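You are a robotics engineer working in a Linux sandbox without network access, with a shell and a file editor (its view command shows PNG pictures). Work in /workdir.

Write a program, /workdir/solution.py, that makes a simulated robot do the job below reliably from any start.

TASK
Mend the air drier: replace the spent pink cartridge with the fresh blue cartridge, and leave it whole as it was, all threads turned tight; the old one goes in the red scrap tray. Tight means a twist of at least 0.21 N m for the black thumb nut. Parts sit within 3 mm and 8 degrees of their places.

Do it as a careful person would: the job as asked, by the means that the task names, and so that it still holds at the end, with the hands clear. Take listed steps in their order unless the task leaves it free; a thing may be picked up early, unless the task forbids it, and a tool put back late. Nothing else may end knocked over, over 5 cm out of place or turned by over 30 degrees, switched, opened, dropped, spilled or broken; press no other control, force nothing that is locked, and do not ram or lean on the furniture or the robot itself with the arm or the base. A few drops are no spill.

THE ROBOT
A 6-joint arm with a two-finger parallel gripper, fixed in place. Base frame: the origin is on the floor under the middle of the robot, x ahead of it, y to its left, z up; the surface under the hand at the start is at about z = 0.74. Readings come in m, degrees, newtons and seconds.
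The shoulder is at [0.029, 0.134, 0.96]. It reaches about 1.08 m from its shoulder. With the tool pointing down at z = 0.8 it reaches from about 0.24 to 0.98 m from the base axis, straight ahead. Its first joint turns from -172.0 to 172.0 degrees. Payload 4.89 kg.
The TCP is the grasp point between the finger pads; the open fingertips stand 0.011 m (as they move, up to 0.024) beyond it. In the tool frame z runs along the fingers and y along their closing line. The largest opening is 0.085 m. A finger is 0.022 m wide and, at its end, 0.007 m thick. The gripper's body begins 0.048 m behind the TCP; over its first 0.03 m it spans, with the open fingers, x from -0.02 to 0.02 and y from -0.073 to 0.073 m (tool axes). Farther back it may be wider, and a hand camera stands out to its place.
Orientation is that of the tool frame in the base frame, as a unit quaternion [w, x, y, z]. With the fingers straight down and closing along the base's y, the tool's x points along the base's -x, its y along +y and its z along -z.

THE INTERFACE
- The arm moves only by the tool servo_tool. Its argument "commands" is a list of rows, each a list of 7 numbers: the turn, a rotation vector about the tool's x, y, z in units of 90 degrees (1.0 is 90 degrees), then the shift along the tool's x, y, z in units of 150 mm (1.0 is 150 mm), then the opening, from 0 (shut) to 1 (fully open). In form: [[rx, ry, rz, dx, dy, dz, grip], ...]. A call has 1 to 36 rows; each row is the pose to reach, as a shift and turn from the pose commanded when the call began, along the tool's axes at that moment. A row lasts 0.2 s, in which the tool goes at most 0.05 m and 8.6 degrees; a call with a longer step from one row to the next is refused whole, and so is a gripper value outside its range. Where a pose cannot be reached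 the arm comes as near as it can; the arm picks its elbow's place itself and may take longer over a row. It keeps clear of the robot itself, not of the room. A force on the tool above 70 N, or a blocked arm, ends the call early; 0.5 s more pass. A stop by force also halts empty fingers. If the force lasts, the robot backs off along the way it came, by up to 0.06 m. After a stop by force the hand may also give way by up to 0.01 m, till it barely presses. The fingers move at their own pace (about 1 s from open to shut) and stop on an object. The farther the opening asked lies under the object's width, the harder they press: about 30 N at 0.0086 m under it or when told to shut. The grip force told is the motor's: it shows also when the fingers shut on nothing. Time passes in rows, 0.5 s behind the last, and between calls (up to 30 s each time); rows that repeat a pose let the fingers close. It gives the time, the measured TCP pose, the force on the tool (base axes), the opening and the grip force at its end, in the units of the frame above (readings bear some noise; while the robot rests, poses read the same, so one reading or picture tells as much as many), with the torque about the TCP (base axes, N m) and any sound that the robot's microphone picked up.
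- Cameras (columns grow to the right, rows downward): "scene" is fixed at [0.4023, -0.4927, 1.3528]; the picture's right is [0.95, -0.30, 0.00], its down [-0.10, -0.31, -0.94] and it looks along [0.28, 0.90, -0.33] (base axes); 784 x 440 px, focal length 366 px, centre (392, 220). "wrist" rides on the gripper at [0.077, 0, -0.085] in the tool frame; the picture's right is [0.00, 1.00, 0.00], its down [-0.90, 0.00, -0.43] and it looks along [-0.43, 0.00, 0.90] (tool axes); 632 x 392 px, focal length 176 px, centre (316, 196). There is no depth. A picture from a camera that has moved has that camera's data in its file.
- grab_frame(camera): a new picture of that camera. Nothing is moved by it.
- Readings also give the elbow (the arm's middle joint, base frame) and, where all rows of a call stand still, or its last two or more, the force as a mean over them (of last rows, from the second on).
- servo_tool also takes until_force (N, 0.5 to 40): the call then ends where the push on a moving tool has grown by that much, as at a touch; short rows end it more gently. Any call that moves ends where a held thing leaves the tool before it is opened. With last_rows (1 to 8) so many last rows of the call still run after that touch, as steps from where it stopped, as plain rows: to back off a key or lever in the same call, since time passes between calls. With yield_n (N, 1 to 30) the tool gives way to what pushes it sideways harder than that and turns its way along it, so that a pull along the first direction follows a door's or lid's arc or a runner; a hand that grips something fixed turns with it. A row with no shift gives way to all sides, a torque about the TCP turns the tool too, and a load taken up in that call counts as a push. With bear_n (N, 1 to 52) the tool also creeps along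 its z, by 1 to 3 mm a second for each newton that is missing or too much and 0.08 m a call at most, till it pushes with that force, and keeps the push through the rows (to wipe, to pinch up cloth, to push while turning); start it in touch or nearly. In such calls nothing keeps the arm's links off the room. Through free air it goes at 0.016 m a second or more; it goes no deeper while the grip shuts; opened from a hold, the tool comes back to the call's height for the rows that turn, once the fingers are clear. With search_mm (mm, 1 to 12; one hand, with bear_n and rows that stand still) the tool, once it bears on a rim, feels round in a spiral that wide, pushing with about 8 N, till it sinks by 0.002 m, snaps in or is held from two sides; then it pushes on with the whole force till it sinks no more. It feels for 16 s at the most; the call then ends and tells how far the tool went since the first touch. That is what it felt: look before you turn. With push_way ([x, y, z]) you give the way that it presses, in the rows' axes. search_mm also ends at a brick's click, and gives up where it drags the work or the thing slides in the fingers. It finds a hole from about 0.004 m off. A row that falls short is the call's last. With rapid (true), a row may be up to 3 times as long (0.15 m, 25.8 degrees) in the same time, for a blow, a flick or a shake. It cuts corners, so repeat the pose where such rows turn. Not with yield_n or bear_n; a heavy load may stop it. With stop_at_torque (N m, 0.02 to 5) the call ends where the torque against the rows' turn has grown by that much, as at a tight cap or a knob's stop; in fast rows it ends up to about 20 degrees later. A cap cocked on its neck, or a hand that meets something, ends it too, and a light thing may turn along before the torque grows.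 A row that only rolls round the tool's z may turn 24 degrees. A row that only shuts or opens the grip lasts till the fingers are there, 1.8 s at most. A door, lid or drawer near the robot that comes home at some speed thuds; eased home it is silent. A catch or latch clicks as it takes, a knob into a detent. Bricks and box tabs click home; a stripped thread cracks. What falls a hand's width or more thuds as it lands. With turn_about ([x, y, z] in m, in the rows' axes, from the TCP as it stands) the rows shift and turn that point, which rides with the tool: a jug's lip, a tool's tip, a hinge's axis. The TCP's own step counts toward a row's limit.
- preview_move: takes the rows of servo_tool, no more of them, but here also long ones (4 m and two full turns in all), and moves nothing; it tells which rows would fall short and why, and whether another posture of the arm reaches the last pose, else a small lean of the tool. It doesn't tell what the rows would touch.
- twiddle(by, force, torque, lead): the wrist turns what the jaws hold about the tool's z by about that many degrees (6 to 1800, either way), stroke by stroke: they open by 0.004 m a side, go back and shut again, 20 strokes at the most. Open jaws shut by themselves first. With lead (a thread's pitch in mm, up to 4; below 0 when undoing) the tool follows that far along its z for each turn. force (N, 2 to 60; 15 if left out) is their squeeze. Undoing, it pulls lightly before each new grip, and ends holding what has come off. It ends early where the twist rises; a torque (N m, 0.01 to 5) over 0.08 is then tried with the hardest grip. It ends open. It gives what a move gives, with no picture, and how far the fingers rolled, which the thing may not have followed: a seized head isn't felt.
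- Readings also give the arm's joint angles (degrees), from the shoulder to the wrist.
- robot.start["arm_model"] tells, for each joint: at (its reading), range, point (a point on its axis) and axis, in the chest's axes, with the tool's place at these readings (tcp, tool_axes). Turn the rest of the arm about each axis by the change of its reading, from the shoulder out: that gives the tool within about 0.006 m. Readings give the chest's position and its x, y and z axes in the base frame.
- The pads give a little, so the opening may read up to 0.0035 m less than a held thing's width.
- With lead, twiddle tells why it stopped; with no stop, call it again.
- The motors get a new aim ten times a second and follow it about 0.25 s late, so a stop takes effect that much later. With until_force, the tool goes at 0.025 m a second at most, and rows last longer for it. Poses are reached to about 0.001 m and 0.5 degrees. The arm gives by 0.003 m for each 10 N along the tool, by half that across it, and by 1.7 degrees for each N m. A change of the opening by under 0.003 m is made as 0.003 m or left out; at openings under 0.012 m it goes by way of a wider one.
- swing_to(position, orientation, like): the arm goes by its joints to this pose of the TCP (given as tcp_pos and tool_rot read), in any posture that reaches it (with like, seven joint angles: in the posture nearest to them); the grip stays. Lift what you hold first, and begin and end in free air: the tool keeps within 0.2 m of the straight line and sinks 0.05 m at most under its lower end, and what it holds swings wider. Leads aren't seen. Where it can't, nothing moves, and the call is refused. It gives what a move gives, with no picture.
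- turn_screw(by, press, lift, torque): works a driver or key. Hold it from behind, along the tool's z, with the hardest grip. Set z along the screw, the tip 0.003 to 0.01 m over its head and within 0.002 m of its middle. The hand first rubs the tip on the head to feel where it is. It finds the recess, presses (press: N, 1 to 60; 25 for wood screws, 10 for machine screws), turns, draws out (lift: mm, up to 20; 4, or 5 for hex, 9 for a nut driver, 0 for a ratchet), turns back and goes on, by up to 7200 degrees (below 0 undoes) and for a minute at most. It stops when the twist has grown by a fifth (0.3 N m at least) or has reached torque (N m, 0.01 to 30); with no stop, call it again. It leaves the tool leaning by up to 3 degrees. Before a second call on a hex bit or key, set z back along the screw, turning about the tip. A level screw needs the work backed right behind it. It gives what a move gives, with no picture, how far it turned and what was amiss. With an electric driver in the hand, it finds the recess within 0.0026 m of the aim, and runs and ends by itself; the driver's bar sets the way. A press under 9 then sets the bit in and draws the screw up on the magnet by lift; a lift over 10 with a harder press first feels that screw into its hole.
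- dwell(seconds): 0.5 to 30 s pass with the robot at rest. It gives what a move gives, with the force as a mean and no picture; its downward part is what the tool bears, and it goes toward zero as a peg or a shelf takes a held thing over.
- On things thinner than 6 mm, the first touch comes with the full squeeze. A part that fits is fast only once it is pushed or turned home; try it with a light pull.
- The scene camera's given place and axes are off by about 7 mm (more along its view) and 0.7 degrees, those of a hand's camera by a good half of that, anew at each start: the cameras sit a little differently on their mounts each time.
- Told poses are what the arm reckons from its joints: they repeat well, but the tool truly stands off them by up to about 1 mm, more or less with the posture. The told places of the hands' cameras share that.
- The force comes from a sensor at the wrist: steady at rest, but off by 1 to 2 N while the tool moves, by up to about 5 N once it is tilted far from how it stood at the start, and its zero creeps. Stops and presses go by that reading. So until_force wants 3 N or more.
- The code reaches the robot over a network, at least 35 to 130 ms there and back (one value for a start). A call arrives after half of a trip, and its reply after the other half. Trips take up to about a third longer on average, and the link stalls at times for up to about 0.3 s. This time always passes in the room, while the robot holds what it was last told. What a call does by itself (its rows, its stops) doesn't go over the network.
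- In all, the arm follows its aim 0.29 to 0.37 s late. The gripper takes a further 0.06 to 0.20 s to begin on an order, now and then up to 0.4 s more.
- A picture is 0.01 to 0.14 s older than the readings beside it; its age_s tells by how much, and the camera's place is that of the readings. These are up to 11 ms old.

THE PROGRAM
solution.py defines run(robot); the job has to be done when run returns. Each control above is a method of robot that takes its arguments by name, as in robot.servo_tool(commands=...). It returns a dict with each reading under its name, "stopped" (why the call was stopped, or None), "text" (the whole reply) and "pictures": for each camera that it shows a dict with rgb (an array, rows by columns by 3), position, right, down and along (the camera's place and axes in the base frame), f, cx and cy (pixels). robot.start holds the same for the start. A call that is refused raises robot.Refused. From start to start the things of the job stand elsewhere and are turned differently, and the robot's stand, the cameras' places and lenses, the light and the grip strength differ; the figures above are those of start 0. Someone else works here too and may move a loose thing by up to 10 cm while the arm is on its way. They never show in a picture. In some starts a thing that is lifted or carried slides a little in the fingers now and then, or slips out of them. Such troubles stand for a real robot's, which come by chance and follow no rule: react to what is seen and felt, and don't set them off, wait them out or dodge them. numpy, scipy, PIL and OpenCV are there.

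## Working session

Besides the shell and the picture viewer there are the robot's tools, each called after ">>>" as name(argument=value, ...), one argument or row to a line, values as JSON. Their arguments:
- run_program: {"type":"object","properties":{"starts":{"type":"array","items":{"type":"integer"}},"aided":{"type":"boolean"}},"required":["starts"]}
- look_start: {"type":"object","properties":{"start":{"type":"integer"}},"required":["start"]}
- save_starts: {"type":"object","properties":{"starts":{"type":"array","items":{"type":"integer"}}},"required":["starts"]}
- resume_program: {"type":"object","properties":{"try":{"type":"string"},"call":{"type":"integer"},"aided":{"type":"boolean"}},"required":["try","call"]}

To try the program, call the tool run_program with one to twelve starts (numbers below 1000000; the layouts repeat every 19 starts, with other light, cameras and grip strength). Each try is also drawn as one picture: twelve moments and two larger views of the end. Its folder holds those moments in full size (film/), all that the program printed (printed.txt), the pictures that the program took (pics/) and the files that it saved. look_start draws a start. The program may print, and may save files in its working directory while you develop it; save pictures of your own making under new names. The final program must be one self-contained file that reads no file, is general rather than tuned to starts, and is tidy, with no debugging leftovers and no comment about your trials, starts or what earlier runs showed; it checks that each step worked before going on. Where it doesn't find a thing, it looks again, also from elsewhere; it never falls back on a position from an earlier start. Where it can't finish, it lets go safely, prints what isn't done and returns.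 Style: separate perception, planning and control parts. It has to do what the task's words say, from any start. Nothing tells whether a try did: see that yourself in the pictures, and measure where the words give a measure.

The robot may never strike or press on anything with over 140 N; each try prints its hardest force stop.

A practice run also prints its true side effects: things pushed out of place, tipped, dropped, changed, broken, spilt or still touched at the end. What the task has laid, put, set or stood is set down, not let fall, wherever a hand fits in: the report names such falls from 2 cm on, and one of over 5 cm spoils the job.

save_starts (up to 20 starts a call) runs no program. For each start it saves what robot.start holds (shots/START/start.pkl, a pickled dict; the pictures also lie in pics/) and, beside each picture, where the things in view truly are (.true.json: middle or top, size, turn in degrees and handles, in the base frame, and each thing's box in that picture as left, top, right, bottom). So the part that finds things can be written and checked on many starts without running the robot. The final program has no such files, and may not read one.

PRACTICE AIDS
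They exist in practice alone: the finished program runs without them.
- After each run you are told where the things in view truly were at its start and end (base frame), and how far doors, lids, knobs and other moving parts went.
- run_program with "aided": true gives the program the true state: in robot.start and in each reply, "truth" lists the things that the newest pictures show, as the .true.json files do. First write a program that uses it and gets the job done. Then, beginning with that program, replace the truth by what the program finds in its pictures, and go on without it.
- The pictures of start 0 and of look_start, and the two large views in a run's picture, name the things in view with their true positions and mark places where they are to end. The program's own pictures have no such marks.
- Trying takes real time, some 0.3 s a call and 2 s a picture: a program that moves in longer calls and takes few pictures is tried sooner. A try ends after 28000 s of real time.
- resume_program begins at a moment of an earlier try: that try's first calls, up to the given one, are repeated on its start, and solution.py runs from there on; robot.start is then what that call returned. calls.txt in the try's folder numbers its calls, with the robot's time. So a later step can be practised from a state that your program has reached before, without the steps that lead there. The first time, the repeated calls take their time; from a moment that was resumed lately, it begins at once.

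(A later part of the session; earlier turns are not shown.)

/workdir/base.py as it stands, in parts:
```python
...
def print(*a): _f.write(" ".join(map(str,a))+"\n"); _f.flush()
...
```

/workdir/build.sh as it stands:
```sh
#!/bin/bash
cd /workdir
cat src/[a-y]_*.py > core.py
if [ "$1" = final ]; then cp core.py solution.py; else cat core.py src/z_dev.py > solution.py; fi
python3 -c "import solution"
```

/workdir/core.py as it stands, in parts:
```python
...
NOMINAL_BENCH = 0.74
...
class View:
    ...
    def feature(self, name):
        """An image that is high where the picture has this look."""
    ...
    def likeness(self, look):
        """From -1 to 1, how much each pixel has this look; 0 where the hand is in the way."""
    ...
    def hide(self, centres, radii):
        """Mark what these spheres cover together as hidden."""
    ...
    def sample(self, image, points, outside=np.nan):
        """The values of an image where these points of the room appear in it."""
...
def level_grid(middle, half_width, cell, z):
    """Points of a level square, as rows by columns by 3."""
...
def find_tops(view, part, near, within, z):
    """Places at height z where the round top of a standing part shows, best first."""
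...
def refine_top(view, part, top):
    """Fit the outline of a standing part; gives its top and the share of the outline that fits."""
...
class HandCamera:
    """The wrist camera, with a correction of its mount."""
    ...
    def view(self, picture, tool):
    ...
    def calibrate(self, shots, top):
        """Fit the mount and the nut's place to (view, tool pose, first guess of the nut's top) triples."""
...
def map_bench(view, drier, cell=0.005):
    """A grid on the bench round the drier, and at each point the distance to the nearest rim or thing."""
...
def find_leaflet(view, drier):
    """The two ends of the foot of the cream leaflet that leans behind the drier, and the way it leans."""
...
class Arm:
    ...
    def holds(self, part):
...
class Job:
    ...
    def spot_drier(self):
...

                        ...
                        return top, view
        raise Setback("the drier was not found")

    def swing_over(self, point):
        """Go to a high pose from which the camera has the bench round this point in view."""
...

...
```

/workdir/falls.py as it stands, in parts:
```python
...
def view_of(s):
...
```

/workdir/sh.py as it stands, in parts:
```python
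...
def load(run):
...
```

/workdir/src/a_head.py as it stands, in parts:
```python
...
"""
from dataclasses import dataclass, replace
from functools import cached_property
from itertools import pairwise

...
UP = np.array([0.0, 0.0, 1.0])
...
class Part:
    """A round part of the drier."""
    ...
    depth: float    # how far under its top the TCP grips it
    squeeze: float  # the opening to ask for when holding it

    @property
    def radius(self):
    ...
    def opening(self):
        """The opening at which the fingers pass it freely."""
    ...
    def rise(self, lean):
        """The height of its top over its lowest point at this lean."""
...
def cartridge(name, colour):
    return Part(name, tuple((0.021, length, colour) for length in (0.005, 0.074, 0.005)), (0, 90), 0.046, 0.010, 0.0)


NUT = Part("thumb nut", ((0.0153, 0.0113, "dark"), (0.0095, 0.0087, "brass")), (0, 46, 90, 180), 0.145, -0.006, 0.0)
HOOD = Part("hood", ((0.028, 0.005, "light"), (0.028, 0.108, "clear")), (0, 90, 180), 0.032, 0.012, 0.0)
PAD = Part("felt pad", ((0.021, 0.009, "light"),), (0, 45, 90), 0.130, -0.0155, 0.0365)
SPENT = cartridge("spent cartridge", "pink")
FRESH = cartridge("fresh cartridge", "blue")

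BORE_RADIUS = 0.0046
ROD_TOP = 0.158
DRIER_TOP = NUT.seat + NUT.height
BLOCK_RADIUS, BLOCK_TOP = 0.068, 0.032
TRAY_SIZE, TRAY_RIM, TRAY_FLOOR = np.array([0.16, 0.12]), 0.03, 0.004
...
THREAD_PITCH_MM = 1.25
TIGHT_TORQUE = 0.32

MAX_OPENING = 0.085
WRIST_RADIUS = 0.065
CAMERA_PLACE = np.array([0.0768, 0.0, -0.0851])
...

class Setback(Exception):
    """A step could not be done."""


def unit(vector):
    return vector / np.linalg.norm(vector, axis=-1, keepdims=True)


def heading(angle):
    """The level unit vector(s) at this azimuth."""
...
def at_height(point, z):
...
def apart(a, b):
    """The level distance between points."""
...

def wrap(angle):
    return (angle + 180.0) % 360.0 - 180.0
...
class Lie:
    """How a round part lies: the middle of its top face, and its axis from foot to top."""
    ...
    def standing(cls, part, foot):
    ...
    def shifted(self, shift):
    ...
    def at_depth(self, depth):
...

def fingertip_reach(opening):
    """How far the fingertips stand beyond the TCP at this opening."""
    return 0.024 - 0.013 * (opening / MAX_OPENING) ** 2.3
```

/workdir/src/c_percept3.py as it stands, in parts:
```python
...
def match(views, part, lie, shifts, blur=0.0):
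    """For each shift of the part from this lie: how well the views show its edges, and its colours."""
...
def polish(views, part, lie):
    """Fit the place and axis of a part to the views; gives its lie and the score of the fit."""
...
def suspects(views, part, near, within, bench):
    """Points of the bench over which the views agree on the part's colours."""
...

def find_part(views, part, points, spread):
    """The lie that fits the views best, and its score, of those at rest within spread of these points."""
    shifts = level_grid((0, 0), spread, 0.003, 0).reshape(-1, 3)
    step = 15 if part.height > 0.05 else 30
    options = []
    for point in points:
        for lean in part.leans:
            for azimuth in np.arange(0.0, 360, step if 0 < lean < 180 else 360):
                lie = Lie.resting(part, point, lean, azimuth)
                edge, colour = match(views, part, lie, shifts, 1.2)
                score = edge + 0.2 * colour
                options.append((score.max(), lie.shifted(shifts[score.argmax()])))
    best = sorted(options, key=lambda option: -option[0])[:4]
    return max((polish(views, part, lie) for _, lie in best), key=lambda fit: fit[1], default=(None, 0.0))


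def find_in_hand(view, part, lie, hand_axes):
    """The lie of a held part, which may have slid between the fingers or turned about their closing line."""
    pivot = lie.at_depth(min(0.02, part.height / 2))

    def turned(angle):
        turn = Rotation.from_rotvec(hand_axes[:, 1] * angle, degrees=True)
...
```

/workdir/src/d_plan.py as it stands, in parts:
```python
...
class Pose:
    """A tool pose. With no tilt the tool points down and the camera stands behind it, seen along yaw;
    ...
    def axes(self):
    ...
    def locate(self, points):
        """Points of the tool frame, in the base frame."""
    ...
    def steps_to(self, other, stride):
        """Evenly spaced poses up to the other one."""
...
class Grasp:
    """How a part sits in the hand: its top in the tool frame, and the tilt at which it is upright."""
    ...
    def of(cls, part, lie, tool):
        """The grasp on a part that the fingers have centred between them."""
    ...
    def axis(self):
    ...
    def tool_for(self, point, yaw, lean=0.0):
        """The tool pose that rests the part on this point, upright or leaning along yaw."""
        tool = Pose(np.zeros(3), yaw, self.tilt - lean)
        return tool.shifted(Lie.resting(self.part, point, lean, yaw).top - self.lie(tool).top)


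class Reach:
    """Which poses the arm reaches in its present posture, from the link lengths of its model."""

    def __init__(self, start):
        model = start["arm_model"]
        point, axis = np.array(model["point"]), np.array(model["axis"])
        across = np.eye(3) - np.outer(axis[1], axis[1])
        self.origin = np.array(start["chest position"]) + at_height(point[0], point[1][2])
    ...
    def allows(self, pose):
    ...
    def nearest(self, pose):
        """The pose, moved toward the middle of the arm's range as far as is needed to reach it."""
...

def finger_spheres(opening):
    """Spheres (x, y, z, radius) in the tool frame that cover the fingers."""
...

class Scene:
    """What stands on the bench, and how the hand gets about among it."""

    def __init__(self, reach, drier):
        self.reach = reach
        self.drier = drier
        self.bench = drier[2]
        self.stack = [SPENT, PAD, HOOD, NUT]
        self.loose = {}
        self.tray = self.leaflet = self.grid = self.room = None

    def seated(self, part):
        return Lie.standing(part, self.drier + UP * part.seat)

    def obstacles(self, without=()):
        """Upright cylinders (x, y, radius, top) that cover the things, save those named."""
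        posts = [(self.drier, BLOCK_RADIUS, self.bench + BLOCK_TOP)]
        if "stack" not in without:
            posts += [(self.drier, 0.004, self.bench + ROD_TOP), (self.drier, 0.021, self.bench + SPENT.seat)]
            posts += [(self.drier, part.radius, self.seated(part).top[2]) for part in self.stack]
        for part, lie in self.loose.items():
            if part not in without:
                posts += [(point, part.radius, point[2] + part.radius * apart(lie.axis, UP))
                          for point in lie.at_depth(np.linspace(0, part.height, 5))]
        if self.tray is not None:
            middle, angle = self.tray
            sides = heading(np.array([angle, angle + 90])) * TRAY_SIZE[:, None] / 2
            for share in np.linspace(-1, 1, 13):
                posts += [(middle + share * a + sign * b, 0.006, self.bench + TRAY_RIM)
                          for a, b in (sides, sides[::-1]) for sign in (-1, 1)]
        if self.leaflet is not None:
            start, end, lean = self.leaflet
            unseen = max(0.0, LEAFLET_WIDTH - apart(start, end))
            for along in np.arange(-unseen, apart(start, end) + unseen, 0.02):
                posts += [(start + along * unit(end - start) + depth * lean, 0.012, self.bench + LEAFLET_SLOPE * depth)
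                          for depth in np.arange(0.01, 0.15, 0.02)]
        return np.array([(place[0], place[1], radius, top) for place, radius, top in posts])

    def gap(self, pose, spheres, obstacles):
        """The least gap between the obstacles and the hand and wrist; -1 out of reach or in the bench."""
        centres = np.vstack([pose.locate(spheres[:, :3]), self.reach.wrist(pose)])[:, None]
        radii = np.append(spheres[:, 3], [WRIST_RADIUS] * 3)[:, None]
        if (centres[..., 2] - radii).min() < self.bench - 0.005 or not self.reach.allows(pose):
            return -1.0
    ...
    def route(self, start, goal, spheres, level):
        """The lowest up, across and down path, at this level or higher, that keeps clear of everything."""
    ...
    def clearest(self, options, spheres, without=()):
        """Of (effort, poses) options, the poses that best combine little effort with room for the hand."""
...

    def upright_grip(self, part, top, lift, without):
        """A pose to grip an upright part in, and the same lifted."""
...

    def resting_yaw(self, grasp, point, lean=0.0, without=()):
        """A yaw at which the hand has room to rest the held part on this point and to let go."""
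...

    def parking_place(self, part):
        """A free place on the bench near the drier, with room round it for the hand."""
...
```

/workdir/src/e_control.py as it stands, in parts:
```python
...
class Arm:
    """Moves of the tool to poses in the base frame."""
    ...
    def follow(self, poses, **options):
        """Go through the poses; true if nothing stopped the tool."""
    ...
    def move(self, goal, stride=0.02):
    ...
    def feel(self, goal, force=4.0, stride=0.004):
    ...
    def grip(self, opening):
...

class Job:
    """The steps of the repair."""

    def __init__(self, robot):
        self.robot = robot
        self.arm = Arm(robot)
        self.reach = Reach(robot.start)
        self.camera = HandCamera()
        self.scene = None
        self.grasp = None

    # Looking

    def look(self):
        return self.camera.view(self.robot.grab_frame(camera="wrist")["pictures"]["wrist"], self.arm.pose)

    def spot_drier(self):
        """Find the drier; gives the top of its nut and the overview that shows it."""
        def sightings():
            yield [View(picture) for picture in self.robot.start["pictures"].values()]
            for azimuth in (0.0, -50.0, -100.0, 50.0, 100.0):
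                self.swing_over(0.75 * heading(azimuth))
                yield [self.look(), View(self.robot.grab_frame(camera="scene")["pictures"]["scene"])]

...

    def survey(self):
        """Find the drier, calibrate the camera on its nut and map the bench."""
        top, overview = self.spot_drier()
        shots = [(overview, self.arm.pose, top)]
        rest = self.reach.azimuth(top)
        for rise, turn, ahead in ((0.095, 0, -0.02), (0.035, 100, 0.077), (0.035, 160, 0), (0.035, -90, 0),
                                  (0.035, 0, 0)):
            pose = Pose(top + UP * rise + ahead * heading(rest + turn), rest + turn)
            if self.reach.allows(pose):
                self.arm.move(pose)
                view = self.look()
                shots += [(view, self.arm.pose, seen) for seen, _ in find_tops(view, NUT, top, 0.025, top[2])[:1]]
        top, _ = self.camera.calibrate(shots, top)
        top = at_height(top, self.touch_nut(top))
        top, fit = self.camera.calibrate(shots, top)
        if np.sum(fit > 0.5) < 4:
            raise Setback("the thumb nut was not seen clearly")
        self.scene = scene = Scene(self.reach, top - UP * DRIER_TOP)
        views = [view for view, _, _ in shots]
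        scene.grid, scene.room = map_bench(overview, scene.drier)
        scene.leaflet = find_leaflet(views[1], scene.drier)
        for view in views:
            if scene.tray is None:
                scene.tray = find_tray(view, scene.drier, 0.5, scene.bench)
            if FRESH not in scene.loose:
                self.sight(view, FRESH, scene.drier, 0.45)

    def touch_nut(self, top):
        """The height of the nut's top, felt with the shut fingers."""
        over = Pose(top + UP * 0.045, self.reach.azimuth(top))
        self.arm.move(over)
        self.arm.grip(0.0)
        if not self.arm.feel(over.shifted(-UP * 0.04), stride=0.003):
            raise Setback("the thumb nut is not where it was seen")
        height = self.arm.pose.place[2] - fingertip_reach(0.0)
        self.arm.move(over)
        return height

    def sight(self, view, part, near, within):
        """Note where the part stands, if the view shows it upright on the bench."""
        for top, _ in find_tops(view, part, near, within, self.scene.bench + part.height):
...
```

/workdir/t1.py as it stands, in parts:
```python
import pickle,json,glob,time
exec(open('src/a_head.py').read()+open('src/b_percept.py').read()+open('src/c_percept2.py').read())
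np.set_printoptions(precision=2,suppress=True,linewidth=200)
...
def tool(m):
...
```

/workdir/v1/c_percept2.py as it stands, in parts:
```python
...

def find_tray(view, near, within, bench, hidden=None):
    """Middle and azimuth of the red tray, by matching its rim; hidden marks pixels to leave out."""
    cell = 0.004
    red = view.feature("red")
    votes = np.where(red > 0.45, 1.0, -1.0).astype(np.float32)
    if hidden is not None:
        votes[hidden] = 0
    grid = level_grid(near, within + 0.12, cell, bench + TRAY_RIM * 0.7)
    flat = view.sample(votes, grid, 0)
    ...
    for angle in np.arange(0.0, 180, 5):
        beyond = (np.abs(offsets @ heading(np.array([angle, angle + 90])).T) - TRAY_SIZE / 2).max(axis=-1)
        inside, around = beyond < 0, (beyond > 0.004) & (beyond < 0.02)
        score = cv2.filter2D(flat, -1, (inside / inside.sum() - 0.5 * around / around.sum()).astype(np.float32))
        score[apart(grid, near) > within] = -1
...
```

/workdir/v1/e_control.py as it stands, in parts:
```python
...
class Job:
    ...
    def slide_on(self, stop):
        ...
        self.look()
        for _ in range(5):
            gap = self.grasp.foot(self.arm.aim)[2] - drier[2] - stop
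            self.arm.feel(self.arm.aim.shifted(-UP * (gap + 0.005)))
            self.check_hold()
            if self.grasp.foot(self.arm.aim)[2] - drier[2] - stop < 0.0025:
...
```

View /workdir/pics/a.png

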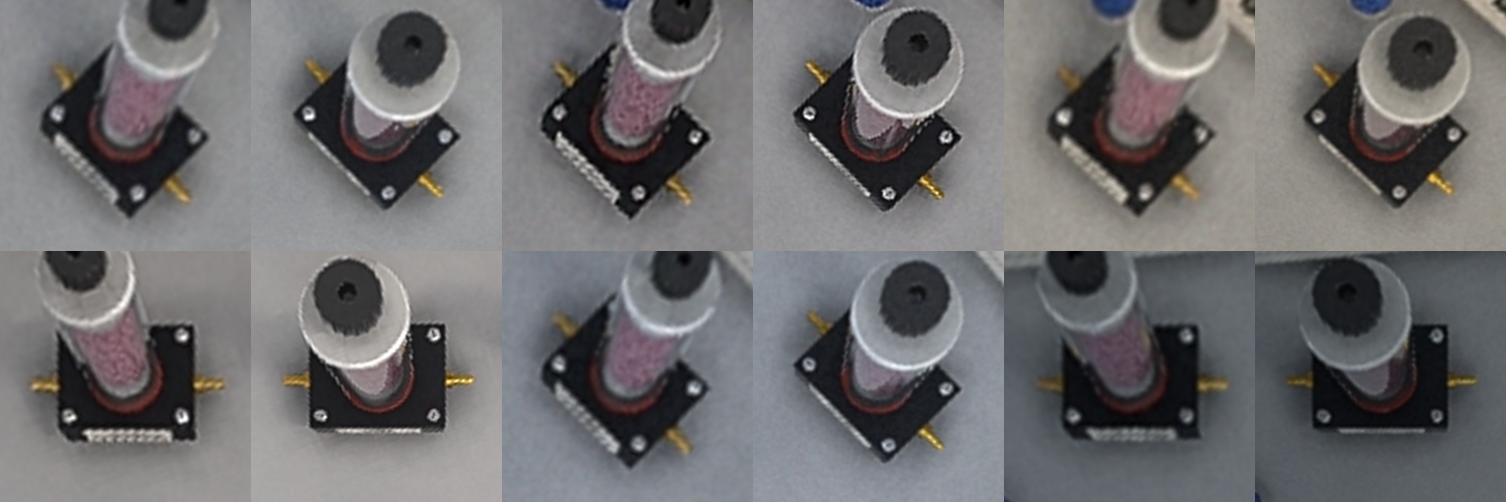

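```bash
cd /workdir && python3 - <<'E'
import re
def sub(path, old, new, count=1):
    s=open(path).read()
    assert old in s, (path, old)
    open(path,'w').write(s.replace(old,new,count))

sub('src/a_head.py','BLOCK_RADIUS, BLOCK_TOP = 0.068, 0.032','BLOCK_SIZE, BLOCK_TOP, PORT_REACH = np.array([0.11, 0.082]), 0.028, 0.075')
sub('src/a_head.py','''def wrap(angle):''','''def beyond(offsets, angle, size):
    """How far these offsets from its middle lie outside a level rectangle with this azimuth and size."""
    return (np.abs(offsets @ heading(np.array([angle, angle + 90])).T) - size / 2).max(axis=-1)


def wrap(angle):''')
sub('src/a_head.py','''def fingertip_reach(opening):
    """How far the fingertips stand beyond the TCP at this opening."""
    return 0.024 - 0.013 * (opening / MAX_OPENING) ** 2.3
''','''def fingertip_reach(opening):
    """How far the fingertips stand beyond the TCP at this opening."""
    return 0.024 - 0.013 * (opening / MAX_OPENING) ** 2.3
''')
sub('src/c_percept2.py','''        beyond = (np.abs(offsets @ heading(np.array([angle, angle + 90])).T) - TRAY_SIZE / 2).max(axis=-1)
        inside, around = beyond < 0, (beyond > 0.004) & (beyond < 0.02)
''','''        out = beyond(offsets, angle, TRAY_SIZE)
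        inside, around = out < 0, (out > 0.004) & (out < 0.02)
''')
sub('src/c_percept2.py','''def find_tray(view, near, within, bench, hidden=None):
    """Middle and azimuth of the red tray, by matching its rim; hidden marks pixels to leave out."""
    cell = 0.004
    red = view.feature("red")
    votes = np.where(red > 0.45, 1.0, -1.0).astype(np.float32)
    if hidden is not None:
        votes[hidden] = 0
''','''def find_block(view, drier):
    """The azimuth of the long side of the drier's dark block."""
    offsets = level_grid((0, 0), 0.07, 0.002, BLOCK_TOP).reshape(-1, 3)
    dark = view.sample(view.likeness("dark"), drier + offsets, 0)
    return max(np.arange(0.0, 180, 3), key=lambda angle: dark[beyond(offsets, angle, BLOCK_SIZE) < 0].mean())


def find_tray(view, near, within, bench):
    """Middle and azimuth of the red tray, by matching its rim."""
    cell = 0.004
    votes = np.where(view.feature("red") > 0.45, 1.0, -1.0) * ~view.hidden
''')
E
python3 - <<'E'
import os; os.chdir('/workdir')
import sys; sys.path.insert(0,'/workdir')
os.system('./build.sh')
from falls import *
import glob
for d in sorted(glob.glob('runs/012_*'))+sorted(glob.glob('runs/011_*')):
    r=d.split('/')[1]; S=load(r)
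    if S[-1].get('drier') is None: continue
    dr=S[-1]['drier']
    seal=[t['yaw'] for t in S[0]['truth'] if 'seal' in t['name']]
    print(r,[find_block(view_of(dict(s,corr=S[-1]['corr'])),dr) for s in S[:2]], seal, np.round(dr,3))
E
```

```text
012_start13 [np.float64(45.0), np.float64(45.0)] [-135.0] [ 0.762 -0.182  0.74 ]
012_start14 [np.float64(48.0), np.float64(42.0)] [-135.0] [ 0.797 -0.218  0.74 ]
012_start15 [np.float64(45.0), np.float64(45.0)] [-135.0] [ 0.727 -0.217  0.74 ]
012_start16 [np.float64(48.0), np.float64(45.0)] [-135.0] [ 0.833 -0.253  0.74 ]
012_start17 [np.float64(90.0), np.float64(90.0)] [-90.0] [0.768 0.41  0.74 ]
012_start18 [np.float64(48.0), np.float64(42.0)] [-135.0] [ 0.762 -0.183  0.74 ]
012_start19 [np.float64(90.0), np.float64(90.0)] [-90.0] [0.668 0.41  0.74 ]
012_start24 [np.float64(138.0), np.float64(135.0)] [-45.0] [0.324 0.762 0.74 ]
012_start26 [np.float64(45.0), np.float64(45.0)] [-135.0] [ 0.833 -0.324  0.741]
012_start31 [np.float64(45.0), np.float64(45.0)] [-135.0] [ 0.833 -0.253  0.74 ]
011_start1 [np.float64(48.0), np.float64(42.0)] [-135.0] [ 0.797 -0.217  0.74 ]
011_start10 [np.float64(45.0), np.float64(45.0)] [-135.0] [ 0.762 -0.395  0.741]
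011_start11 [np.float64(48.0), np.float64(45.0)] [-135.0] [ 0.833 -0.253  0.74 ]
011_start12 [np.float64(48.0), np.float64(45.0)] [-135.0] [ 0.833 -0.253  0.74 ]
011_start2 [np.float64(90.0), np.float64(90.0)] [-90.0] [0.618 0.41  0.74 ]
011_start3 [np.float64(45.0), np.float64(42.0)] [-135.0] [ 0.869 -0.287  0.74 ]
011_start4 [np.float64(45.0), np.float64(45.0)] [-135.0] [ 0.833 -0.254  0.74 ]
011_start5 [np.float64(138.0), np.float64(135.0)] [-45.0] [0.323 0.762 0.739]
011_start6 [np.float64(45.0), np.float64(42.0)] [-135.0] [ 0.727 -0.218  0.74 ]
011_start7 [np.float64(45.0), np.float64(45.0)] [-135.0] [ 0.833 -0.324  0.74 ]
011_start8 [np.float64(45.0), np.float64(45.0)] [-135.0] [ 0.726 -0.289  0.74 ]
011_start9 [np.float64(45.0), np.float64(45.0)] [-135.0] [ 0.762 -0.252  0.74 ]
```

```bash
cd /workdir && python3 - <<'E'
def sub(path, old, new, count=1):
    s=open(path).read()
    assert old in s, (path, old)
    open(path,'w').write(s.replace(old,new,count))
def cut(path, start, end=None):
    s=open(path).read(); i=s.index(start); j=s.index(end,i) if end else len(s)
    return s[i:j]

# ---------------- planning
P='src/d_plan.py'
sub(P,'''        return tool.shifted(Lie.resting(self.part, point, lean, yaw).top - self.lie(tool).top)
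''','''        return tool.shifted(Lie.resting(self.part, point, lean, yaw).top - self.lie(tool).top)

    def spheres(self):
        """Spheres (x, y, z, radius) in the tool frame that cover the part."""
        part, rim = self.part, min(0.008, self.part.height / 2)
        across = np.cross(self.axis, [0, 1, 0])
        return [(*(self.top - down * self.axis + x * across + [0, y, 0]), rim)
                for down in np.linspace(rim, part.height - rim, int(part.height / 0.03) + 2)
                for x, y, _ in heading(np.arange(0.0, 360, 45)) * (part.radius - rim)]
''')
sub(P,cut(P,'def finger_spheres','class Scene'),'''def finger_spheres(opening, grasp=None):
    """Spheres in the tool frame that cover the fingers and what they hold."""
    half, tip, spheres = opening / 2, fingertip_reach(opening), grasp.spheres() if grasp else []
    for side in (-1, 1):
        spheres += [(x, side * (half + 0.004), z, 0.004) for x in (-0.008, 0.008) for z in (tip - 0.004, tip - 0.018)]
        spheres += [(0, side * (half + 0.013), tip - 0.04, 0.016), (0, side * (half / 2 + 0.031), -0.06, 0.022)]
    return np.array(spheres)


def hand_spheres(opening, grasp=None):
    """Spheres in the tool frame that cover the whole hand, its camera and what it holds."""
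    return np.array([*finger_spheres(opening, grasp), (0, 0, -0.11, 0.045), (0, 0, -0.16, 0.045), (0, 0, -0.075, 0.03),
                     (0.085, 0, -0.098, 0.026), (0.055, 0, -0.112, 0.02), (-0.05, 0, -0.115, 0.028)])


''')
sub(P,cut(P,'    def __init__(self, reach, drier):','        for part, lie in self.loose.items():'),'''    def __init__(self, reach, drier):
        self.reach = reach
        self.drier = drier
        self.bench = drier[2]
        self.stack = {part: self.seated(part) for part in (SPENT, PAD, HOOD, NUT)}
        self.loose = {}     # how the parts off the rod lie
        self.missing = {}   # where the foot of each lost part was last
        self.block = self.tray = self.leaflet = self.grid = self.room = None

    def seated(self, part):
        return Lie.standing(part, self.drier + UP * part.seat)

    def is_home(self, part):
        return part in self.stack and abs(self.stack[part].top[2] - self.seated(part).top[2]) < 0.002

    def in_tray(self, part):
        if part not in self.loose or self.tray is None:
            return False
        ends = self.loose[part].at_depth(np.array([0, part.height]))
        lowest = self.loose[part].top[2] - part.rise(self.loose[part].lean)
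        return beyond(ends - self.tray[0], self.tray[1], TRAY_SIZE).max() < 0 and lowest < self.bench + 0.012

    def stands(self, part):
        """Whether the part stands upright on the bare bench."""
        lie = self.loose[part]
        return lie.lean < 15 and abs(lie.top[2] - part.height - self.bench) < 0.008 and not self.in_tray(part)

    def is_possible(self, part, lie):
        """Whether the part can lie so, neither in the bench nor in the drier's block."""
        middle = lie.at_depth(part.height / 2) - self.drier
        in_block = middle[2] < BLOCK_TOP and beyond(middle, self.block, BLOCK_SIZE) < 0.003
        return not in_block and lie.top[2] - part.rise(lie.lean) > self.bench - 0.008

    def obstacles(self, without=()):
        """Upright cylinders (x, y, radius, top) that cover the things, save those named."""
        along, across = heading(np.array([self.block, self.block + 90]))
        length, width = BLOCK_SIZE / 2 - 0.008
        posts = [(self.drier + x * along + y * across, 0.01, self.bench + BLOCK_TOP)
                 for x in np.linspace(-length, length, 9) for y in np.linspace(-width, width, 7)]
        posts += [(self.drier + x * along, 0.006, self.bench + 0.02) for x in np.linspace(-PORT_REACH, PORT_REACH, 15)]
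        if "stack" not in without:
            posts += [(self.drier, 0.004, self.bench + ROD_TOP), (self.drier, 0.021, self.bench + SPENT.seat)]
            posts += [(self.drier, part.radius, lie.top[2]) for part, lie in self.stack.items()]
''')
sub(P,cut(P,'    def resting_yaw','    def parking_place'),'''    def rescue_grip(self, part):
        """A pose to grip a fallen part in, the same lifted, and the least lean at which it can then be set down."""
        lie = self.loose[part]
        waist = min(0.025, sum(length for radius, length, _ in part.pieces if radius == part.radius) / 2)
        contact = lie.at_depth(part.height - waist if part is HOOD and lie.lean > 135 else waist)
        floor, tip = max(self.bench, lie.top[2] - part.rise(lie.lean)), fingertip_reach(2 * part.radius)
        yaws = self.yaws(contact)
        if 10 < lie.lean < 170:
            azimuth, rest = np.degrees(np.arctan2(lie.axis[1], lie.axis[0])), self.reach.azimuth(contact)
            yaws = [(abs(turn) / 15, rest + turn) for turn in wrap(azimuth - rest + np.array([0, 180]))]
        grips = []
        for (effort, yaw), tilt in product(yaws, range(-60, 61, 5)):
            pose = Pose(contact, yaw, tilt)
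            pose = pose.shifted(pose.axes[:, 2] * (PAD_WIDTH / 2 - tip))
            corners = pose.locate(np.array([[-PAD_WIDTH / 2, 0, tip], [PAD_WIDTH / 2, 0, tip]]))
            grips.append((effort, pose.shifted(UP * max(0.0, floor + 0.002 - corners[:, 2].min()))))
        spheres = hand_spheres(part.opening)
        for lean in (0, -90, 90):
            options = []
            for effort, pose in grips:
                resting = Grasp.of(part, lie, pose).tool_for(np.zeros(3), 0.0, lean)
                if abs(resting.tilt) < 76 and (resting.locate(spheres[:, :3])[:, 2] - spheres[:, 3]).min() > -0.001:
                    options.append((effort + (pose.tilt ** 2 + resting.tilt ** 2) / 200, [pose, pose.shifted(UP * 0.07)]))
            with suppress(Setback):
                return *self.clearest(options, spheres, without=[part]), lean
        raise Setback(f"the fingers cannot get round the fallen {part.name}")

    def resting_yaw(self, grasp, point, lean=0.0, rise=0.06, without=()):
        """A yaw at which the hand has room to lower the held part onto this point and to let go."""
        options = [(effort, [grasp.tool_for(point + UP * z, yaw, lean) for z in (0, rise / 2, rise)])
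                   for effort, yaw in self.yaws(point)]
        return self.clearest(options, hand_spheres(grasp.part.opening), without)[0].yaw

    def lookouts(self, point, height):
        """Clear poses, this high over the bench or higher, from which the camera sees a point from three sides."""
        obstacles, spheres, poses = self.obstacles(), hand_spheres(MAX_OPENING), []
        for yaw in self.reach.azimuth(point) + np.array([-100, 0, 100]):
            ray = UP - 0.45 * heading(yaw)
            options = (self.reach.nearest(Pose(point + 0.04 * heading(yaw) + z * ray, yaw))
                       for z in np.arange(height, 0.4, 0.03))
            poses += islice((pose for pose in options if self.gap(pose, spheres, obstacles) > 0.01), 1)
        return poses

''')
A='src/a_head.py'
sub(A,'from dataclasses import','from contextlib import suppress\nfrom dataclasses import')
sub(A,'from functools import cached_property\nfrom itertools import pairwise','from functools import cached_property, partial\nfrom itertools import islice, pairwise, product')
sub(A,'MAX_OPENING = 0.085\n','MAX_OPENING, PAD_WIDTH = 0.085, 0.022\n')
E
python3 -c "
import numpy as np
for h in (0.2,0.33): print(0.45*(h+0.0851)-0.0768, 0.45*h-0.04)"
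```

```text
0.05149500000000003 0.05000000000000001
0.10999500000000002 0.10850000000000001
```

```bash
cd /workdir && sed -i 's/PAD_WIDTH/FINGER_WIDTH/g' src/*.py && python3 - <<'E'
def sub(path, old, new, count=1):
    s=open(path).read()
    assert old in s, (path, old)
    open(path,'w').write(s.replace(old,new,count))
def cut(path, start, end=None):
    s=open(path).read(); i=s.index(start); j=s.index(end,i) if end else len(s)
    return s[i:j]
A='src/a_head.py'
sub(A,'''    squeeze: float  # the opening to ask for when holding it
''','''    squeeze: float  # the opening to ask for when holding it
    sure: float     # the score from which on a match in close views is believed
''')
sub(A,'''    return Part(name, tuple((0.021, length, colour) for length in (0.005, 0.074, 0.005)), (0, 90), 0.046, 0.010, 0.0)
''','''    pieces = tuple((0.021, length, colour) for length in (0.005, 0.074, 0.005))
    return Part(name, pieces, (0, 90), seat=0.046, depth=0.010, squeeze=0.0, sure=0.33)
''')
sub(A,cut(A,'NUT = Part(','SPENT = cart'),'''NUT = Part("thumb nut", ((0.0153, 0.0113, "dark"), (0.0095, 0.0087, "brass")), (0, 46, 90, 180),
           seat=0.145, depth=-0.006, squeeze=0.0, sure=0.42)
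HOOD = Part("hood", ((0.028, 0.005, "light"), (0.028, 0.108, "clear")), (0, 90, 180),
            seat=0.032, depth=0.012, squeeze=0.0, sure=0.25)
PAD = Part("felt pad", ((0.021, 0.009, "light"),), (0, 45, 90),
           seat=0.130, depth=-0.0155, squeeze=0.0365, sure=0.5)
''')
sub(A,'''class Setback(Exception):
    """A step could not be done."""
''','''class Setback(Exception):
    """A step went wrong and can be tried again."""


class Impasse(Exception):
    """A step cannot be done."""
''')
C='src/c_percept3.py'
sub(C,cut(C,'def find_part','def find_in_hand'),'''def find_part(views, part, points, spread):
    """Lies near rest within spread of these points, each with the score of its fit to the views, best first."""
    shifts = level_grid((0, 0), spread, 0.003, 0).reshape(-1, 3)
    step = 15 if part.height > 0.05 else 30

    def best(options, count):
        return sorted(options, key=lambda option: -option[1])[:count]

    def options_at(point):
        for lean in part.leans:
            for azimuth in np.arange(0.0, 360, step if 0 < lean < 180 else 360):
                lie = Lie.resting(part, point, lean, azimuth)
                edge, colour = match(views, part, lie, shifts, 1.2)
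                score = edge + 0.2 * colour
                yield lie.shifted(shifts[score.argmax()]), score.max()

    options = [option for point in points for option in best(options_at(point), 2 if len(points) > 1 else 4)]
    return best([polish(views, part, lie) for lie, _ in best(options, 6)], 6)


''')
sub('src/d_plan.py','''        in_block = middle[2] < BLOCK_TOP and beyond(middle, self.block, BLOCK_SIZE) < 0.003
        return not in_block and''','''        in_block = middle[2] < BLOCK_TOP and beyond(middle, self.block, BLOCK_SIZE) < 0.003
        return not in_block and apart(middle, (0, 0)) > 0.02 and''')
sub('src/d_plan.py','neither in the bench nor in the drier\'s block','neither in the bench nor in the drier')

E_='src/e_control.py'
sub(E_,cut(E_,'class Job:','    def spot_drier'),'''class Job:
    """The steps of the repair."""

    def __init__(self, robot):
        self.robot = robot
        self.arm = Arm(robot)
        self.reach = Reach(robot.start)
        self.camera = HandCamera()
        self.scene = None
        self.grasp = None
        self.tight = False

    # Looking and feeling

    def look(self, hide_fingers=True):
        tool = self.arm.pose
        view = self.camera.view(self.robot.grab_frame(camera="wrist")["pictures"]["wrist"], tool)
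        if hide_fingers:
            spheres = finger_spheres(self.arm.width, self.grasp)
            view.hide(tool.locate(spheres[:, :3]), spheres[:, 3])
        return view

''')
sub(E_,cut(E_,'    def survey(self):'),'''    def survey(self):
        """Find the drier, calibrate the camera on its nut and map the bench."""
        top, overview = self.spot_drier()
        shots = [(overview, self.arm.pose, top)]
        rest = self.reach.azimuth(top)
        for rise, turn, ahead in ((0.095, 0, -0.02), (0.035, 100, 0.077), (0.035, 160, 0), (0.035, -90, 0),
                                  (0.035, 0, 0)):
            pose = Pose(top + UP * rise + ahead * heading(rest + turn), rest + turn)
            if self.reach.allows(pose):
                self.arm.move(pose)
                view = self.look(hide_fingers=False)
                shots += [(view, self.arm.pose, seen) for seen, _ in find_tops(view, NUT, top, 0.025, top[2])[:1]]
        top, _ = self.camera.calibrate(shots, top)
        self.arm.move(Pose(top + UP * 0.045, rest))
        height = self.feel_top(top[2] - 0.02)
        if height is None:
            raise Setback("the thumb nut is not where it was seen")
        top, fit = self.camera.calibrate(shots, at_height(top, height))
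        if np.sum(fit > 0.5) < 4:
            raise Setback("the thumb nut was not seen clearly")
        self.scene = scene = Scene(self.reach, top - UP * DRIER_TOP)
        views = [view for view, _, _ in shots]
        scene.grid, scene.room = map_bench(overview, scene.drier)
        scene.block = find_block(views[1], scene.drier)
        scene.leaflet = find_leaflet(views[1], scene.drier)
        scene.tray = next(filter(None, (find_tray(view, scene.drier, 0.5, scene.bench) for view in views)), None)
        if not any(self.sight(view, FRESH, scene.drier, 0.45) for view in views):
            scene.missing[FRESH] = scene.drier - 0.1 * heading(rest)

    def feel_top(self, lowest):
        """The height of what lies beside the rod under the fingertips; None if nothing does down to the lowest."""
        over, reach = self.arm.aim, fingertip_reach(FEELER_OPENING)
        self.arm.grip(FEELER_OPENING)
        touched = self.arm.feel(over.at_height(lowest + reach), stride=0.003)
        height = self.arm.pose.place[2] - reach
        self.arm.move(over)
        return height if touched else None

    def feel_seat(self, part):
        """Feel whether the part is on the rod, and note how high it sits."""
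        scene, seated = self.scene, self.scene.seated(part)
        z = max(self.arm.aim.place[2], scene.bench + ROD_TOP + 0.05)
        self.travel(self.reach.nearest_over(at_height(scene.drier, z)))
        height = self.feel_top(seated.top[2] - 0.005)
        scene.stack.pop(part, None)
        if height is not None and height > seated.top[2] - 0.003:
            scene.stack[part] = Lie(at_height(seated.top, height), UP)
        return part in scene.stack

    def sight(self, view, part, near, within):
        """Note where the part stands, if the view shows it upright and on a level with the point near it."""
        for top, _ in find_tops(view, part, near, within, near[2] + part.height):
            top, share = refine_top(view, part, top)
            if share > 0.72:
                self.scene.loose[part] = Lie(top, UP)
                return True
        return False

    def refresh(self):
        """Look, and note where the standing parts are now; gives those that were seen."""
        scene, view = self.scene, self.look()
        return [part for part, lie in list(scene.loose.items())
                if scene.stands(part) and self.sight(view, part, at_height(lie.top, scene.bench), 0.13)]

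    def study(self, point, height):
        """Views of a point of the bench from several sides."""
        views = []
        for pose in self.scene.lookouts(point, height):
            with suppress(Setback):
                self.travel(pose)
                views.append(self.look())
        return views

    def sweep(self, first):
        """Sets of high views, with the point that they are aimed at: this one, then others over the bench."""
        along = heading(self.scene.block)
        for middle in (first, *(self.scene.drier + shift * along for shift in (-0.25, 0.25, 0.0))):
            if views := self.study(at_height(middle, self.scene.bench), 0.33):
                yield views, middle

    def candidates(self, views, part, points, spread):
        fits = find_part(views, part, points, spread) if views else []
        return [(lie, score) for lie, score in fits if self.scene.is_possible(part, lie)]

    def recover(self, part):
        """Find a part that has slipped, tipped or been moved."""
        scene, last = self.scene, self.scene.missing[part]
        if apart(last, scene.drier) > 0.06 or not self.feel_seat(part):
            self.arm.grip(MAX_OPENING)
            if (lie := self.search_bench(part, last)) is not None:
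                turned = part in (FRESH, SPENT) and lie.axis @ (lie.at_depth(part.height / 2) - last + UP) < 0
                flat = part is PAD and lie.lean > 90
                scene.loose[part] = Lie(lie.at_depth(part.height), -lie.axis) if turned or flat else lie
        del scene.missing[part]

    def search_bench(self, part, last):
        """How the part lies, from high views and then close ones; None if it is not seen."""
        bench, tried = self.scene.bench, []
        for views, middle in self.sweep(last):
            for lead, _ in self.candidates(views, part, suspects(views, part, middle, 0.3, bench), 0.024)[:4]:
                point = at_height(lead.at_depth(part.height / 2), bench)
                if all(apart(point, other) > 0.02 for other in tried):
                    tried.append(point)
                    height = 0.17 + lead.top[2] - bench if lead.lean < 45 else 0.2
                    for lie, score in self.candidates(self.study(point, max(height, 0.2)), part, [point], 0.012)[:1]:
                        if score > part.sure:
                            return lie
        return None

    def inspect_grasp(self):
        """Note how the held part sits in the fingers, if it has slid."""
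        self.look(hide_fingers=False)

    # Moving

    def carry(self, plan):
        """Follow the path that the plan gives, making sure of what the fingers hold."""
        for _ in range(3):
            arrived = self.arm.follow(plan())
            self.check_hold()
            if arrived:
                return
            if "left the tool" not in self.arm.reading["stopped"]:
                break
        raise Setback("the arm was stopped on its way")

    def travel(self, goal):
        level = 0.0 if self.grasp else self.scene.bench + HOOD.height + 0.04
        spheres = hand_spheres(self.arm.width, self.grasp)
        self.carry(lambda: self.scene.route(self.arm.aim, goal, spheres, level))

    def lift(self, height):
        goal = self.arm.aim.shifted(UP * height)
        self.carry(lambda: [*self.arm.aim.steps_to(goal, 0.01), goal])

    def lower(self, goal):
        """Lower the held part toward the goal; true if it met something."""
        for _ in range(3):
            touched = self.arm.feel(goal)
            self.check_hold()
            if not touched or "left the tool" not in self.arm.reading["stopped"]:
                break
        return touched

    def check_hold(self):
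        if self.grasp is not None and not self.arm.holds(self.grasp.part):
            part = self.grasp.part
            self.scene.missing[part] = self.grasp.foot(self.arm.aim)
            self.release(part)
            raise Setback(f"the {part.name} has left the fingers")

    def take(self, part, pose):
        """From above, close the open fingers on the part."""
        lie = self.scene.stack.pop(part, None) or self.scene.loose.pop(part)
        blocked = self.arm.feel(pose, force=5.0)
        if not blocked:
            self.arm.grip(part.squeeze)
        if blocked or not self.arm.holds(part):
            self.scene.missing[part] = lie.at_depth(part.height)
            self.release(part)
            raise Setback(f"the fingers missed the {part.name}")
        self.grasp = Grasp.of(part, lie, self.arm.aim)

    def release(self, part):
        """Open the fingers and lift them clear of the part."""
        self.arm.grip(part.opening)
        self.grasp = None
        self.lift(part.depth + 0.055)

    def set_down(self, point, lean=0.0):
        """Rest the held part on this point, let go, and see where it is."""
        scene, part = self.scene, self.grasp.part
        yaw = scene.resting_yaw(self.grasp, point, lean)
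        self.travel(self.grasp.tool_for(point + UP * 0.025, yaw, lean))
        self.inspect_grasp()
        if not self.lower(self.grasp.tool_for(point - UP * 0.02, yaw, lean)):
            self.lift(0.04)
            raise Setback(f"nothing bears the {part.name} there")
        foot = self.grasp.foot(self.arm.aim)
        self.release(part)
        if lean or not self.sight(self.look(), part, point, 0.03):
            scene.missing[part] = foot

    def park(self, lean=0.0):
        """Set the held part down on a free place of the bench."""
        self.refresh()
        self.set_down(self.scene.parking_place(self.grasp.part), lean)

    def fetch(self, part):
        """Pick the part up from the bench; false if it first had to be set up in a free place."""
        scene = self.scene
        if part not in scene.loose:
            raise Impasse(f"the {part.name} cannot be found")
        self.refresh()
        self.arm.grip(part.opening + 0.006)
        for _ in range(6):
            lie = scene.loose[part]
            try:
                pose, hover = scene.upright_grip(part, lie, part.depth + 0.055)
            except Setback:
                self.rescue(part)
                return False
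            self.travel(hover)
            if part not in self.refresh():
                break
            if apart(scene.loose[part].top, lie.top) < 0.003:
                self.take(part, pose.shifted(scene.loose[part].top - lie.top))
                self.lift(0.025)
                return True
        scene.missing[part] = scene.loose.pop(part).at_depth(part.height)
        raise Setback(f"the {part.name} is not where it was")

    def rescue(self, part):
        """Pick up a part that has fallen, and set it down as nearly upright as the hand can."""
        pose, hover, lean = self.scene.rescue_grip(part)
        self.arm.grip(part.opening)
        self.travel(hover)
        self.take(part, pose)
        self.lift(0.04)
        self.park(lean)

    # Steps

    def straddle_nut(self):
        """Bring the open fingers to the sides of the nut on the rod."""
        pose = Pose(self.scene.stack[NUT].top - UP * NUT.depth, self.reach.azimuth(self.scene.drier))
        self.travel(pose.shifted(UP * 0.035))
        self.arm.grip(NUT.opening)
        if self.arm.feel(pose):
            self.release(NUT)
            raise Setback("the fingers do not get round the thumb nut")

    def unscrew(self):
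        self.straddle_nut()
        self.tight = False
        while not self.arm.holds(NUT) and self.arm.pose.place[2] < self.scene.bench + ROD_TOP + 0.035:
            if self.arm.twiddle(by=-1800, force=20, lead=-THREAD_PITCH_MM) and not self.arm.holds(NUT):
                break
        del self.scene.stack[NUT]
        self.grasp = Grasp(NUT, np.array([0, 0, -NUT.depth]), 0.0)
        self.check_hold()
        self.lift(0.025)

    def tighten(self):
        self.straddle_nut()
        lowest, stop = self.scene.seated(NUT).top[2] - NUT.depth - 0.002, None
        while not stop and self.arm.pose.place[2] > lowest:
            stop = self.arm.twiddle(by=1800, force=15, lead=THREAD_PITCH_MM, torque=TIGHT_TORQUE)
        self.release(NUT)
        if not self.feel_seat(NUT):
            self.scene.missing[NUT] = self.scene.drier
        elif self.scene.is_home(NUT):
            self.tight = "rose to the torque" in (stop or "")
        else:
            self.unscrew()
        if not self.tight:
            raise Setback("the thumb nut is not tight")

    def take_off(self, part):
        """Grip the topmost part of the stack and draw it off the rod."""
        scene = self.scene
        if part is not list(scene.stack)[-1]:
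            raise Impasse(f"the {part.name} is not free to come off")
        if part is NUT:
            return self.unscrew()
        lie = scene.stack[part]
        lift = max(0.0, scene.bench + ROD_TOP - lie.at_depth(part.height)[2]) + 0.018
        pose, _ = scene.upright_grip(part, lie, lift)
        self.travel(pose.at_height(max(lie.top[2], scene.bench + ROD_TOP) + 0.045))
        self.arm.grip(part.opening)
        self.take(part, pose)
        self.lift(lift)

    def scrap(self):
        """Stand the spent cartridge in the tray."""
        scene = self.scene
        if scene.tray is None:
            self.search_tray()
        if SPENT in scene.stack:
            self.take_off(SPENT)
        elif not self.fetch(SPENT):
            return
        for _ in range(6):
            floor = scene.tray[0] + UP * TRAY_FLOOR
            yaw = scene.resting_yaw(self.grasp, floor)
            self.travel(self.reach.nearest(self.grasp.tool_for(floor + UP * 0.047 + 0.03 * heading(yaw), yaw)))
            scene.tray = find_tray(self.look(), floor, 0.15, scene.bench)
            if scene.tray is None:
                raise Setback("the tray is not where it was")
            if apart(scene.tray[0], floor) < 0.01:
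                return self.set_down(scene.tray[0] + UP * TRAY_FLOOR)

    def search_tray(self):
        scene = self.scene
        found = (find_tray(view, middle, 0.4, scene.bench) for views, middle in self.sweep(scene.drier) for view in views)
        scene.tray = next(filter(None, found), None)
        if scene.tray is None:
            raise Impasse("the scrap tray cannot be found")

    def slide_on(self):
        """Lower the held part over the rod as far as it goes, and let go."""
        scene, part = self.scene, self.grasp.part
        rest = scene.drier + UP * (ROD_TOP - NUT_ENTRY if part is NUT else part.seat)
        over = scene.drier + UP * (ROD_TOP + 0.02)
        entry = scene.bench + ROD_TOP - rest[2] - (part.height - part.pieces[0][1] if part is HOOD else 0)
        yaw = scene.resting_yaw(self.grasp, rest, rise=over[2] - rest[2], without=["stack"])
        for _ in range(2):
            self.travel(self.grasp.tool_for(over, yaw))
            self.inspect_grasp()
            self.travel(self.grasp.tool_for(over, yaw))
            for searches_left in (2, 1, 0):
                self.lower(self.arm.aim.shifted(UP * (rest[2] - 0.012 - self.grasp.foot(self.arm.aim)[2])))
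                if self.grasp.foot(self.arm.aim)[2] - rest[2] < entry / 2:
                    self.release(part)
                    self.scene.missing[part] = rest
                    return
                if searches_left:
                    self.arm.search(3.0 if part is PAD else 5.0)
                    self.check_hold()
            self.lift(over[2] - self.grasp.foot(self.arm.aim)[2])
        raise Setback(f"the {part.name} does not go onto the rod")

    def fit(self, part):
        """Put the part on the rod; one that sits too high comes off again, the nut is screwed down."""
        scene = self.scene
        if not all(map(scene.is_home, NEW_STACK[:NEW_STACK.index(part)])) or SPENT in scene.stack:
            raise Impasse(f"the drier is not ready for the {part.name}")
        if part is NUT and part in scene.stack:
            self.tighten()
        elif part in scene.stack:
            self.take_off(part)
        elif self.fetch(part):
            self.slide_on()

    def is_fitted(self, part):
        return SPENT not in self.scene.stack and self.scene.is_home(part) and (self.tight or part is not NUT)

    def persist(self, step, done):
        """Repeat a step till it is done, in between putting down what is held and finding what is lost."""
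        for _ in range(MOST_ROUNDS):
            try:
                if self.grasp is not None:
                    self.park()
                elif self.scene is not None and self.scene.missing:
                    self.recover(next(iter(self.scene.missing)))
                elif done():
                    return True
                else:
                    step()
            except (Setback, self.robot.Refused) as setback:
                print(f"Setback: {setback}.")
            except Impasse as impasse:
                print(f"Stuck: {impasse}.")
                break
        return False

    def withdraw(self):
        """Put down whatever is still held, right where it is, and take the hand up and away."""
        with suppress(Setback, self.robot.Refused):
            if self.grasp is not None:
                part = self.grasp.part
                self.lower(self.arm.aim.shifted(UP * (self.scene.bench - 0.02 - self.grasp.foot(self.arm.aim)[2])))
                self.release(part)
            self.travel(self.scene.lookouts(self.scene.drier, 0.3)[0])

    def mend(self):
        """Do the repair; gives the steps that are not done."""
        if not self.persist(self.survey, lambda: self.scene is not None):
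            return ["find and mend the drier"]
        scene = self.scene
        steps = [(f"take the {part.name} off", partial(self.take_off, part), partial(scene.is_off, part))
                 for part in (NUT, HOOD, PAD)]
        steps += [("put the spent cartridge in the tray", self.scrap, partial(scene.in_tray, SPENT))]
        steps += [(f"fit the {part.name}", partial(self.fit, part), partial(self.is_fitted, part)) for part in NEW_STACK]
        undone = [name for name, step, done in steps if not self.persist(step, done)]
        self.withdraw()
        return undone


def run(robot):
    undone = Job(robot).mend()
    print(f"Not done: {'; '.join(undone)}." if undone else "The drier is mended.")
''')
sub(E_,'self.travel(self.reach.nearest_over(at_height(scene.drier, z)))','self.travel(Pose(at_height(scene.drier, z), self.reach.azimuth(scene.drier)))')
sub(A,'''FRESH = cartridge("fresh cartridge", "blue")
''','''FRESH = cartridge("fresh cartridge", "blue")
OLD_STACK = (SPENT, PAD, HOOD, NUT)
NEW_STACK = (FRESH, PAD, HOOD, NUT)
''')
sub(A,'ROD_TOP = 0.158\n','ROD_TOP, NUT_ENTRY = 0.158, 0.006\n')
sub(A,'MAX_OPENING, FINGER_WIDTH = 0.085, 0.022\n','MOST_ROUNDS = 24\n\nMAX_OPENING, FEELER_OPENING, FINGER_WIDTH = 0.085, 0.016, 0.022\n')
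P='src/d_plan.py'
sub(P,'for part in (SPENT, PAD, HOOD, NUT)}','for part in OLD_STACK}')
sub(P,'''    def is_home(self, part):''','''    def is_off(self, part):
        return part not in self.stack

    def is_home(self, part):''')
sub(P,cut(P,'    def upright_grip','    def rescue_grip'),'''    def upright_grip(self, part, lie, lift):
        """A pose to grip a part in that stands on the bench or on the rod, and the same lifted."""
        if part not in self.stack and not self.stands(part):
            raise Setback(f"the {part.name} does not stand")
        tilts = range(-30, 31, 10) if part.depth > 0 else [0]
        grips = [(effort + abs(tilt) / 2.5, Pose(lie.top - UP * part.depth, yaw, tilt))
                 for effort, yaw in self.yaws(lie.top) for tilt in tilts]
        options = [(effort, [pose, pose.shifted(UP * lift)]) for effort, pose in grips]
        return self.clearest(options, hand_spheres(part.opening), ["stack" if part in self.stack else part])

''')
E
./build.sh; ls shots | tr '\n' ' '
```

```text
0 1 10 11 12 13 14 15 16 17 18 2 3 4 5 6 7 8 9 
```

```bash
cd /workdir && cat > ed.py <<'E'
def sub(path, old, new, count=1):
    s=open(path).read()
    assert old in s, (path, old)
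    open(path,'w').write(s.replace(old,new,count))
def cut(path, start, end=None):
    s=open(path).read(); i=s.index(start); j=s.index(end,i) if end else len(s)
    return s[i:j]
A,B,C2,C3,P,K='src/a_head.py','src/b_percept.py','src/c_percept2.py','src/c_percept3.py','src/d_plan.py','src/e_control.py'
E
python3 - <<'E'
from ed import *
sub(K,cut(K,'                turned = part in (FRESH','        del scene.missing[part]'),'''                scene.loose[part] = right_way_round(part, lie, last)
''')
sub(K,'''                    height = 0.17 + lead.top[2] - bench if lead.lean < 45 else 0.2
                    for lie, score in self.candidates(self.study(point, max(height, 0.2)), part, [point], 0.012)[:1]:
''','''                    close = self.study(point, 0.18 + 1.6 * (lead.at_depth(part.height / 2)[2] - bench))
                    for lie, score in self.candidates(close, part, [point], 0.012)[:1]:
''')
sub(C3,'def find_in_hand','''def right_way_round(part, lie, last):
    """Tell the like ends of a pad or cartridge apart: the top is the higher, or the farther from where it stood."""
    way = UP if part is PAD or lie.lean < 45 else at_height(lie.at_depth(part.height / 2) - last, 0)
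    return lie if part in (NUT, HOOD) or lie.axis @ way >= 0 else Lie(lie.at_depth(part.height), -lie.axis)


def find_in_hand''')
sub(K,cut(K,'        while not self.arm.holds(NUT) and','        del self.scene.stack[NUT]'),'''        for _ in range(5):
            if self.arm.twiddle(by=-1800, force=20, lead=-THREAD_PITCH_MM) or self.arm.holds(NUT):
                break
''')
sub(K,cut(K,'        lowest, stop = self.scene.seated(NUT)','        self.release(NUT)\n        if not self.feel_seat'),'''        lowest = self.scene.seated(NUT).top[2] - NUT.depth - 0.002
        for _ in range(6):
            stop = self.arm.twiddle(by=1800, force=15, lead=THREAD_PITCH_MM, torque=TIGHT_TORQUE)
            if stop or self.arm.pose.place[2] < lowest:
                break
''')
sub(K,'self.travel(self.scene.lookouts(self.scene.drier, 0.3)[0])','self.travel(self.overview(self.scene.drier))')
sub(K,cut(K,'    def swing_over','    def survey'),'''    def overview(self, point):
        """A high pose from which the camera has the bench round this point in view."""
        yaw = self.reach.azimuth(point)
        return self.reach.nearest(Pose(at_height(point, NOMINAL_BENCH + 0.36) - 0.14 * heading(yaw), yaw))

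    def swing_over(self, point):
        goal = self.overview(point)
        self.arm.follow([self.reach.nearest(pose) for pose in (*self.arm.aim.steps_to(goal, 0.025), goal)])

''')
sub(K,'raise Setback("the drier was not found")','raise Impasse("the drier cannot be found")')
sub(K,'''        top, overview = self.spot_drier()
''','''        self.camera = HandCamera()
        top, overview = self.spot_drier()
''')
E
./build.sh; python3 - <<'E'
from core import *
import pickle, json
for n in range(19):
    st=pickle.load(open(f'shots/{n}/start.pkl','rb'))
    T=json.load(open(f'shots/{n}/pics/000_scene.true.json'))['things']
    try: d=np.array([t['centre'] for t in T if 'hood' in t['name']][0])
    except IndexError: print(n,'no'); continue
    R=Reach(st); d[2]=0.74
    zs=[z for z in np.arange(0.9,1.3,0.005) if R.allows(Pose(at_height(d,z),R.azimuth(d)))]
    print(n,d,round(apart(d,R.origin),3),round(max(zs),3))
E
```

```text
0 [0.668 0.41  0.74 ] 0.733 1.24
1 [ 0.798 -0.218  0.74 ] 0.77 1.19
2 [0.618 0.41  0.74 ] 0.692 1.285
3 [ 0.868 -0.288  0.74 ] 0.858 1.035
4 [ 0.833 -0.253  0.74 ] 0.813 1.125
5 [0.324 0.762 0.74 ] 0.807 1.135
6 [ 0.727 -0.218  0.74 ] 0.702 1.275
7 [ 0.833 -0.324  0.74 ] 0.838 1.075
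8 [ 0.727 -0.288  0.74 ] 0.726 1.245
9 [ 0.762 -0.253  0.74 ] 0.746 1.225
10 [ 0.762 -0.395  0.74 ] 0.805 1.135
11 [ 0.833 -0.253  0.74 ] 0.814 1.125
12 [ 0.833 -0.253  0.74 ] 0.813 1.125
13 [ 0.762 -0.182  0.74 ] 0.725 1.25
14 [ 0.798 -0.218  0.74 ] 0.77 1.19
15 [ 0.727 -0.218  0.74 ] 0.702 1.275
16 [ 0.833 -0.253  0.74 ] 0.813 1.125
17 [0.768 0.41  0.74 ] 0.818 1.115
18 [ 0.762 -0.183  0.74 ] 0.725 1.25
```

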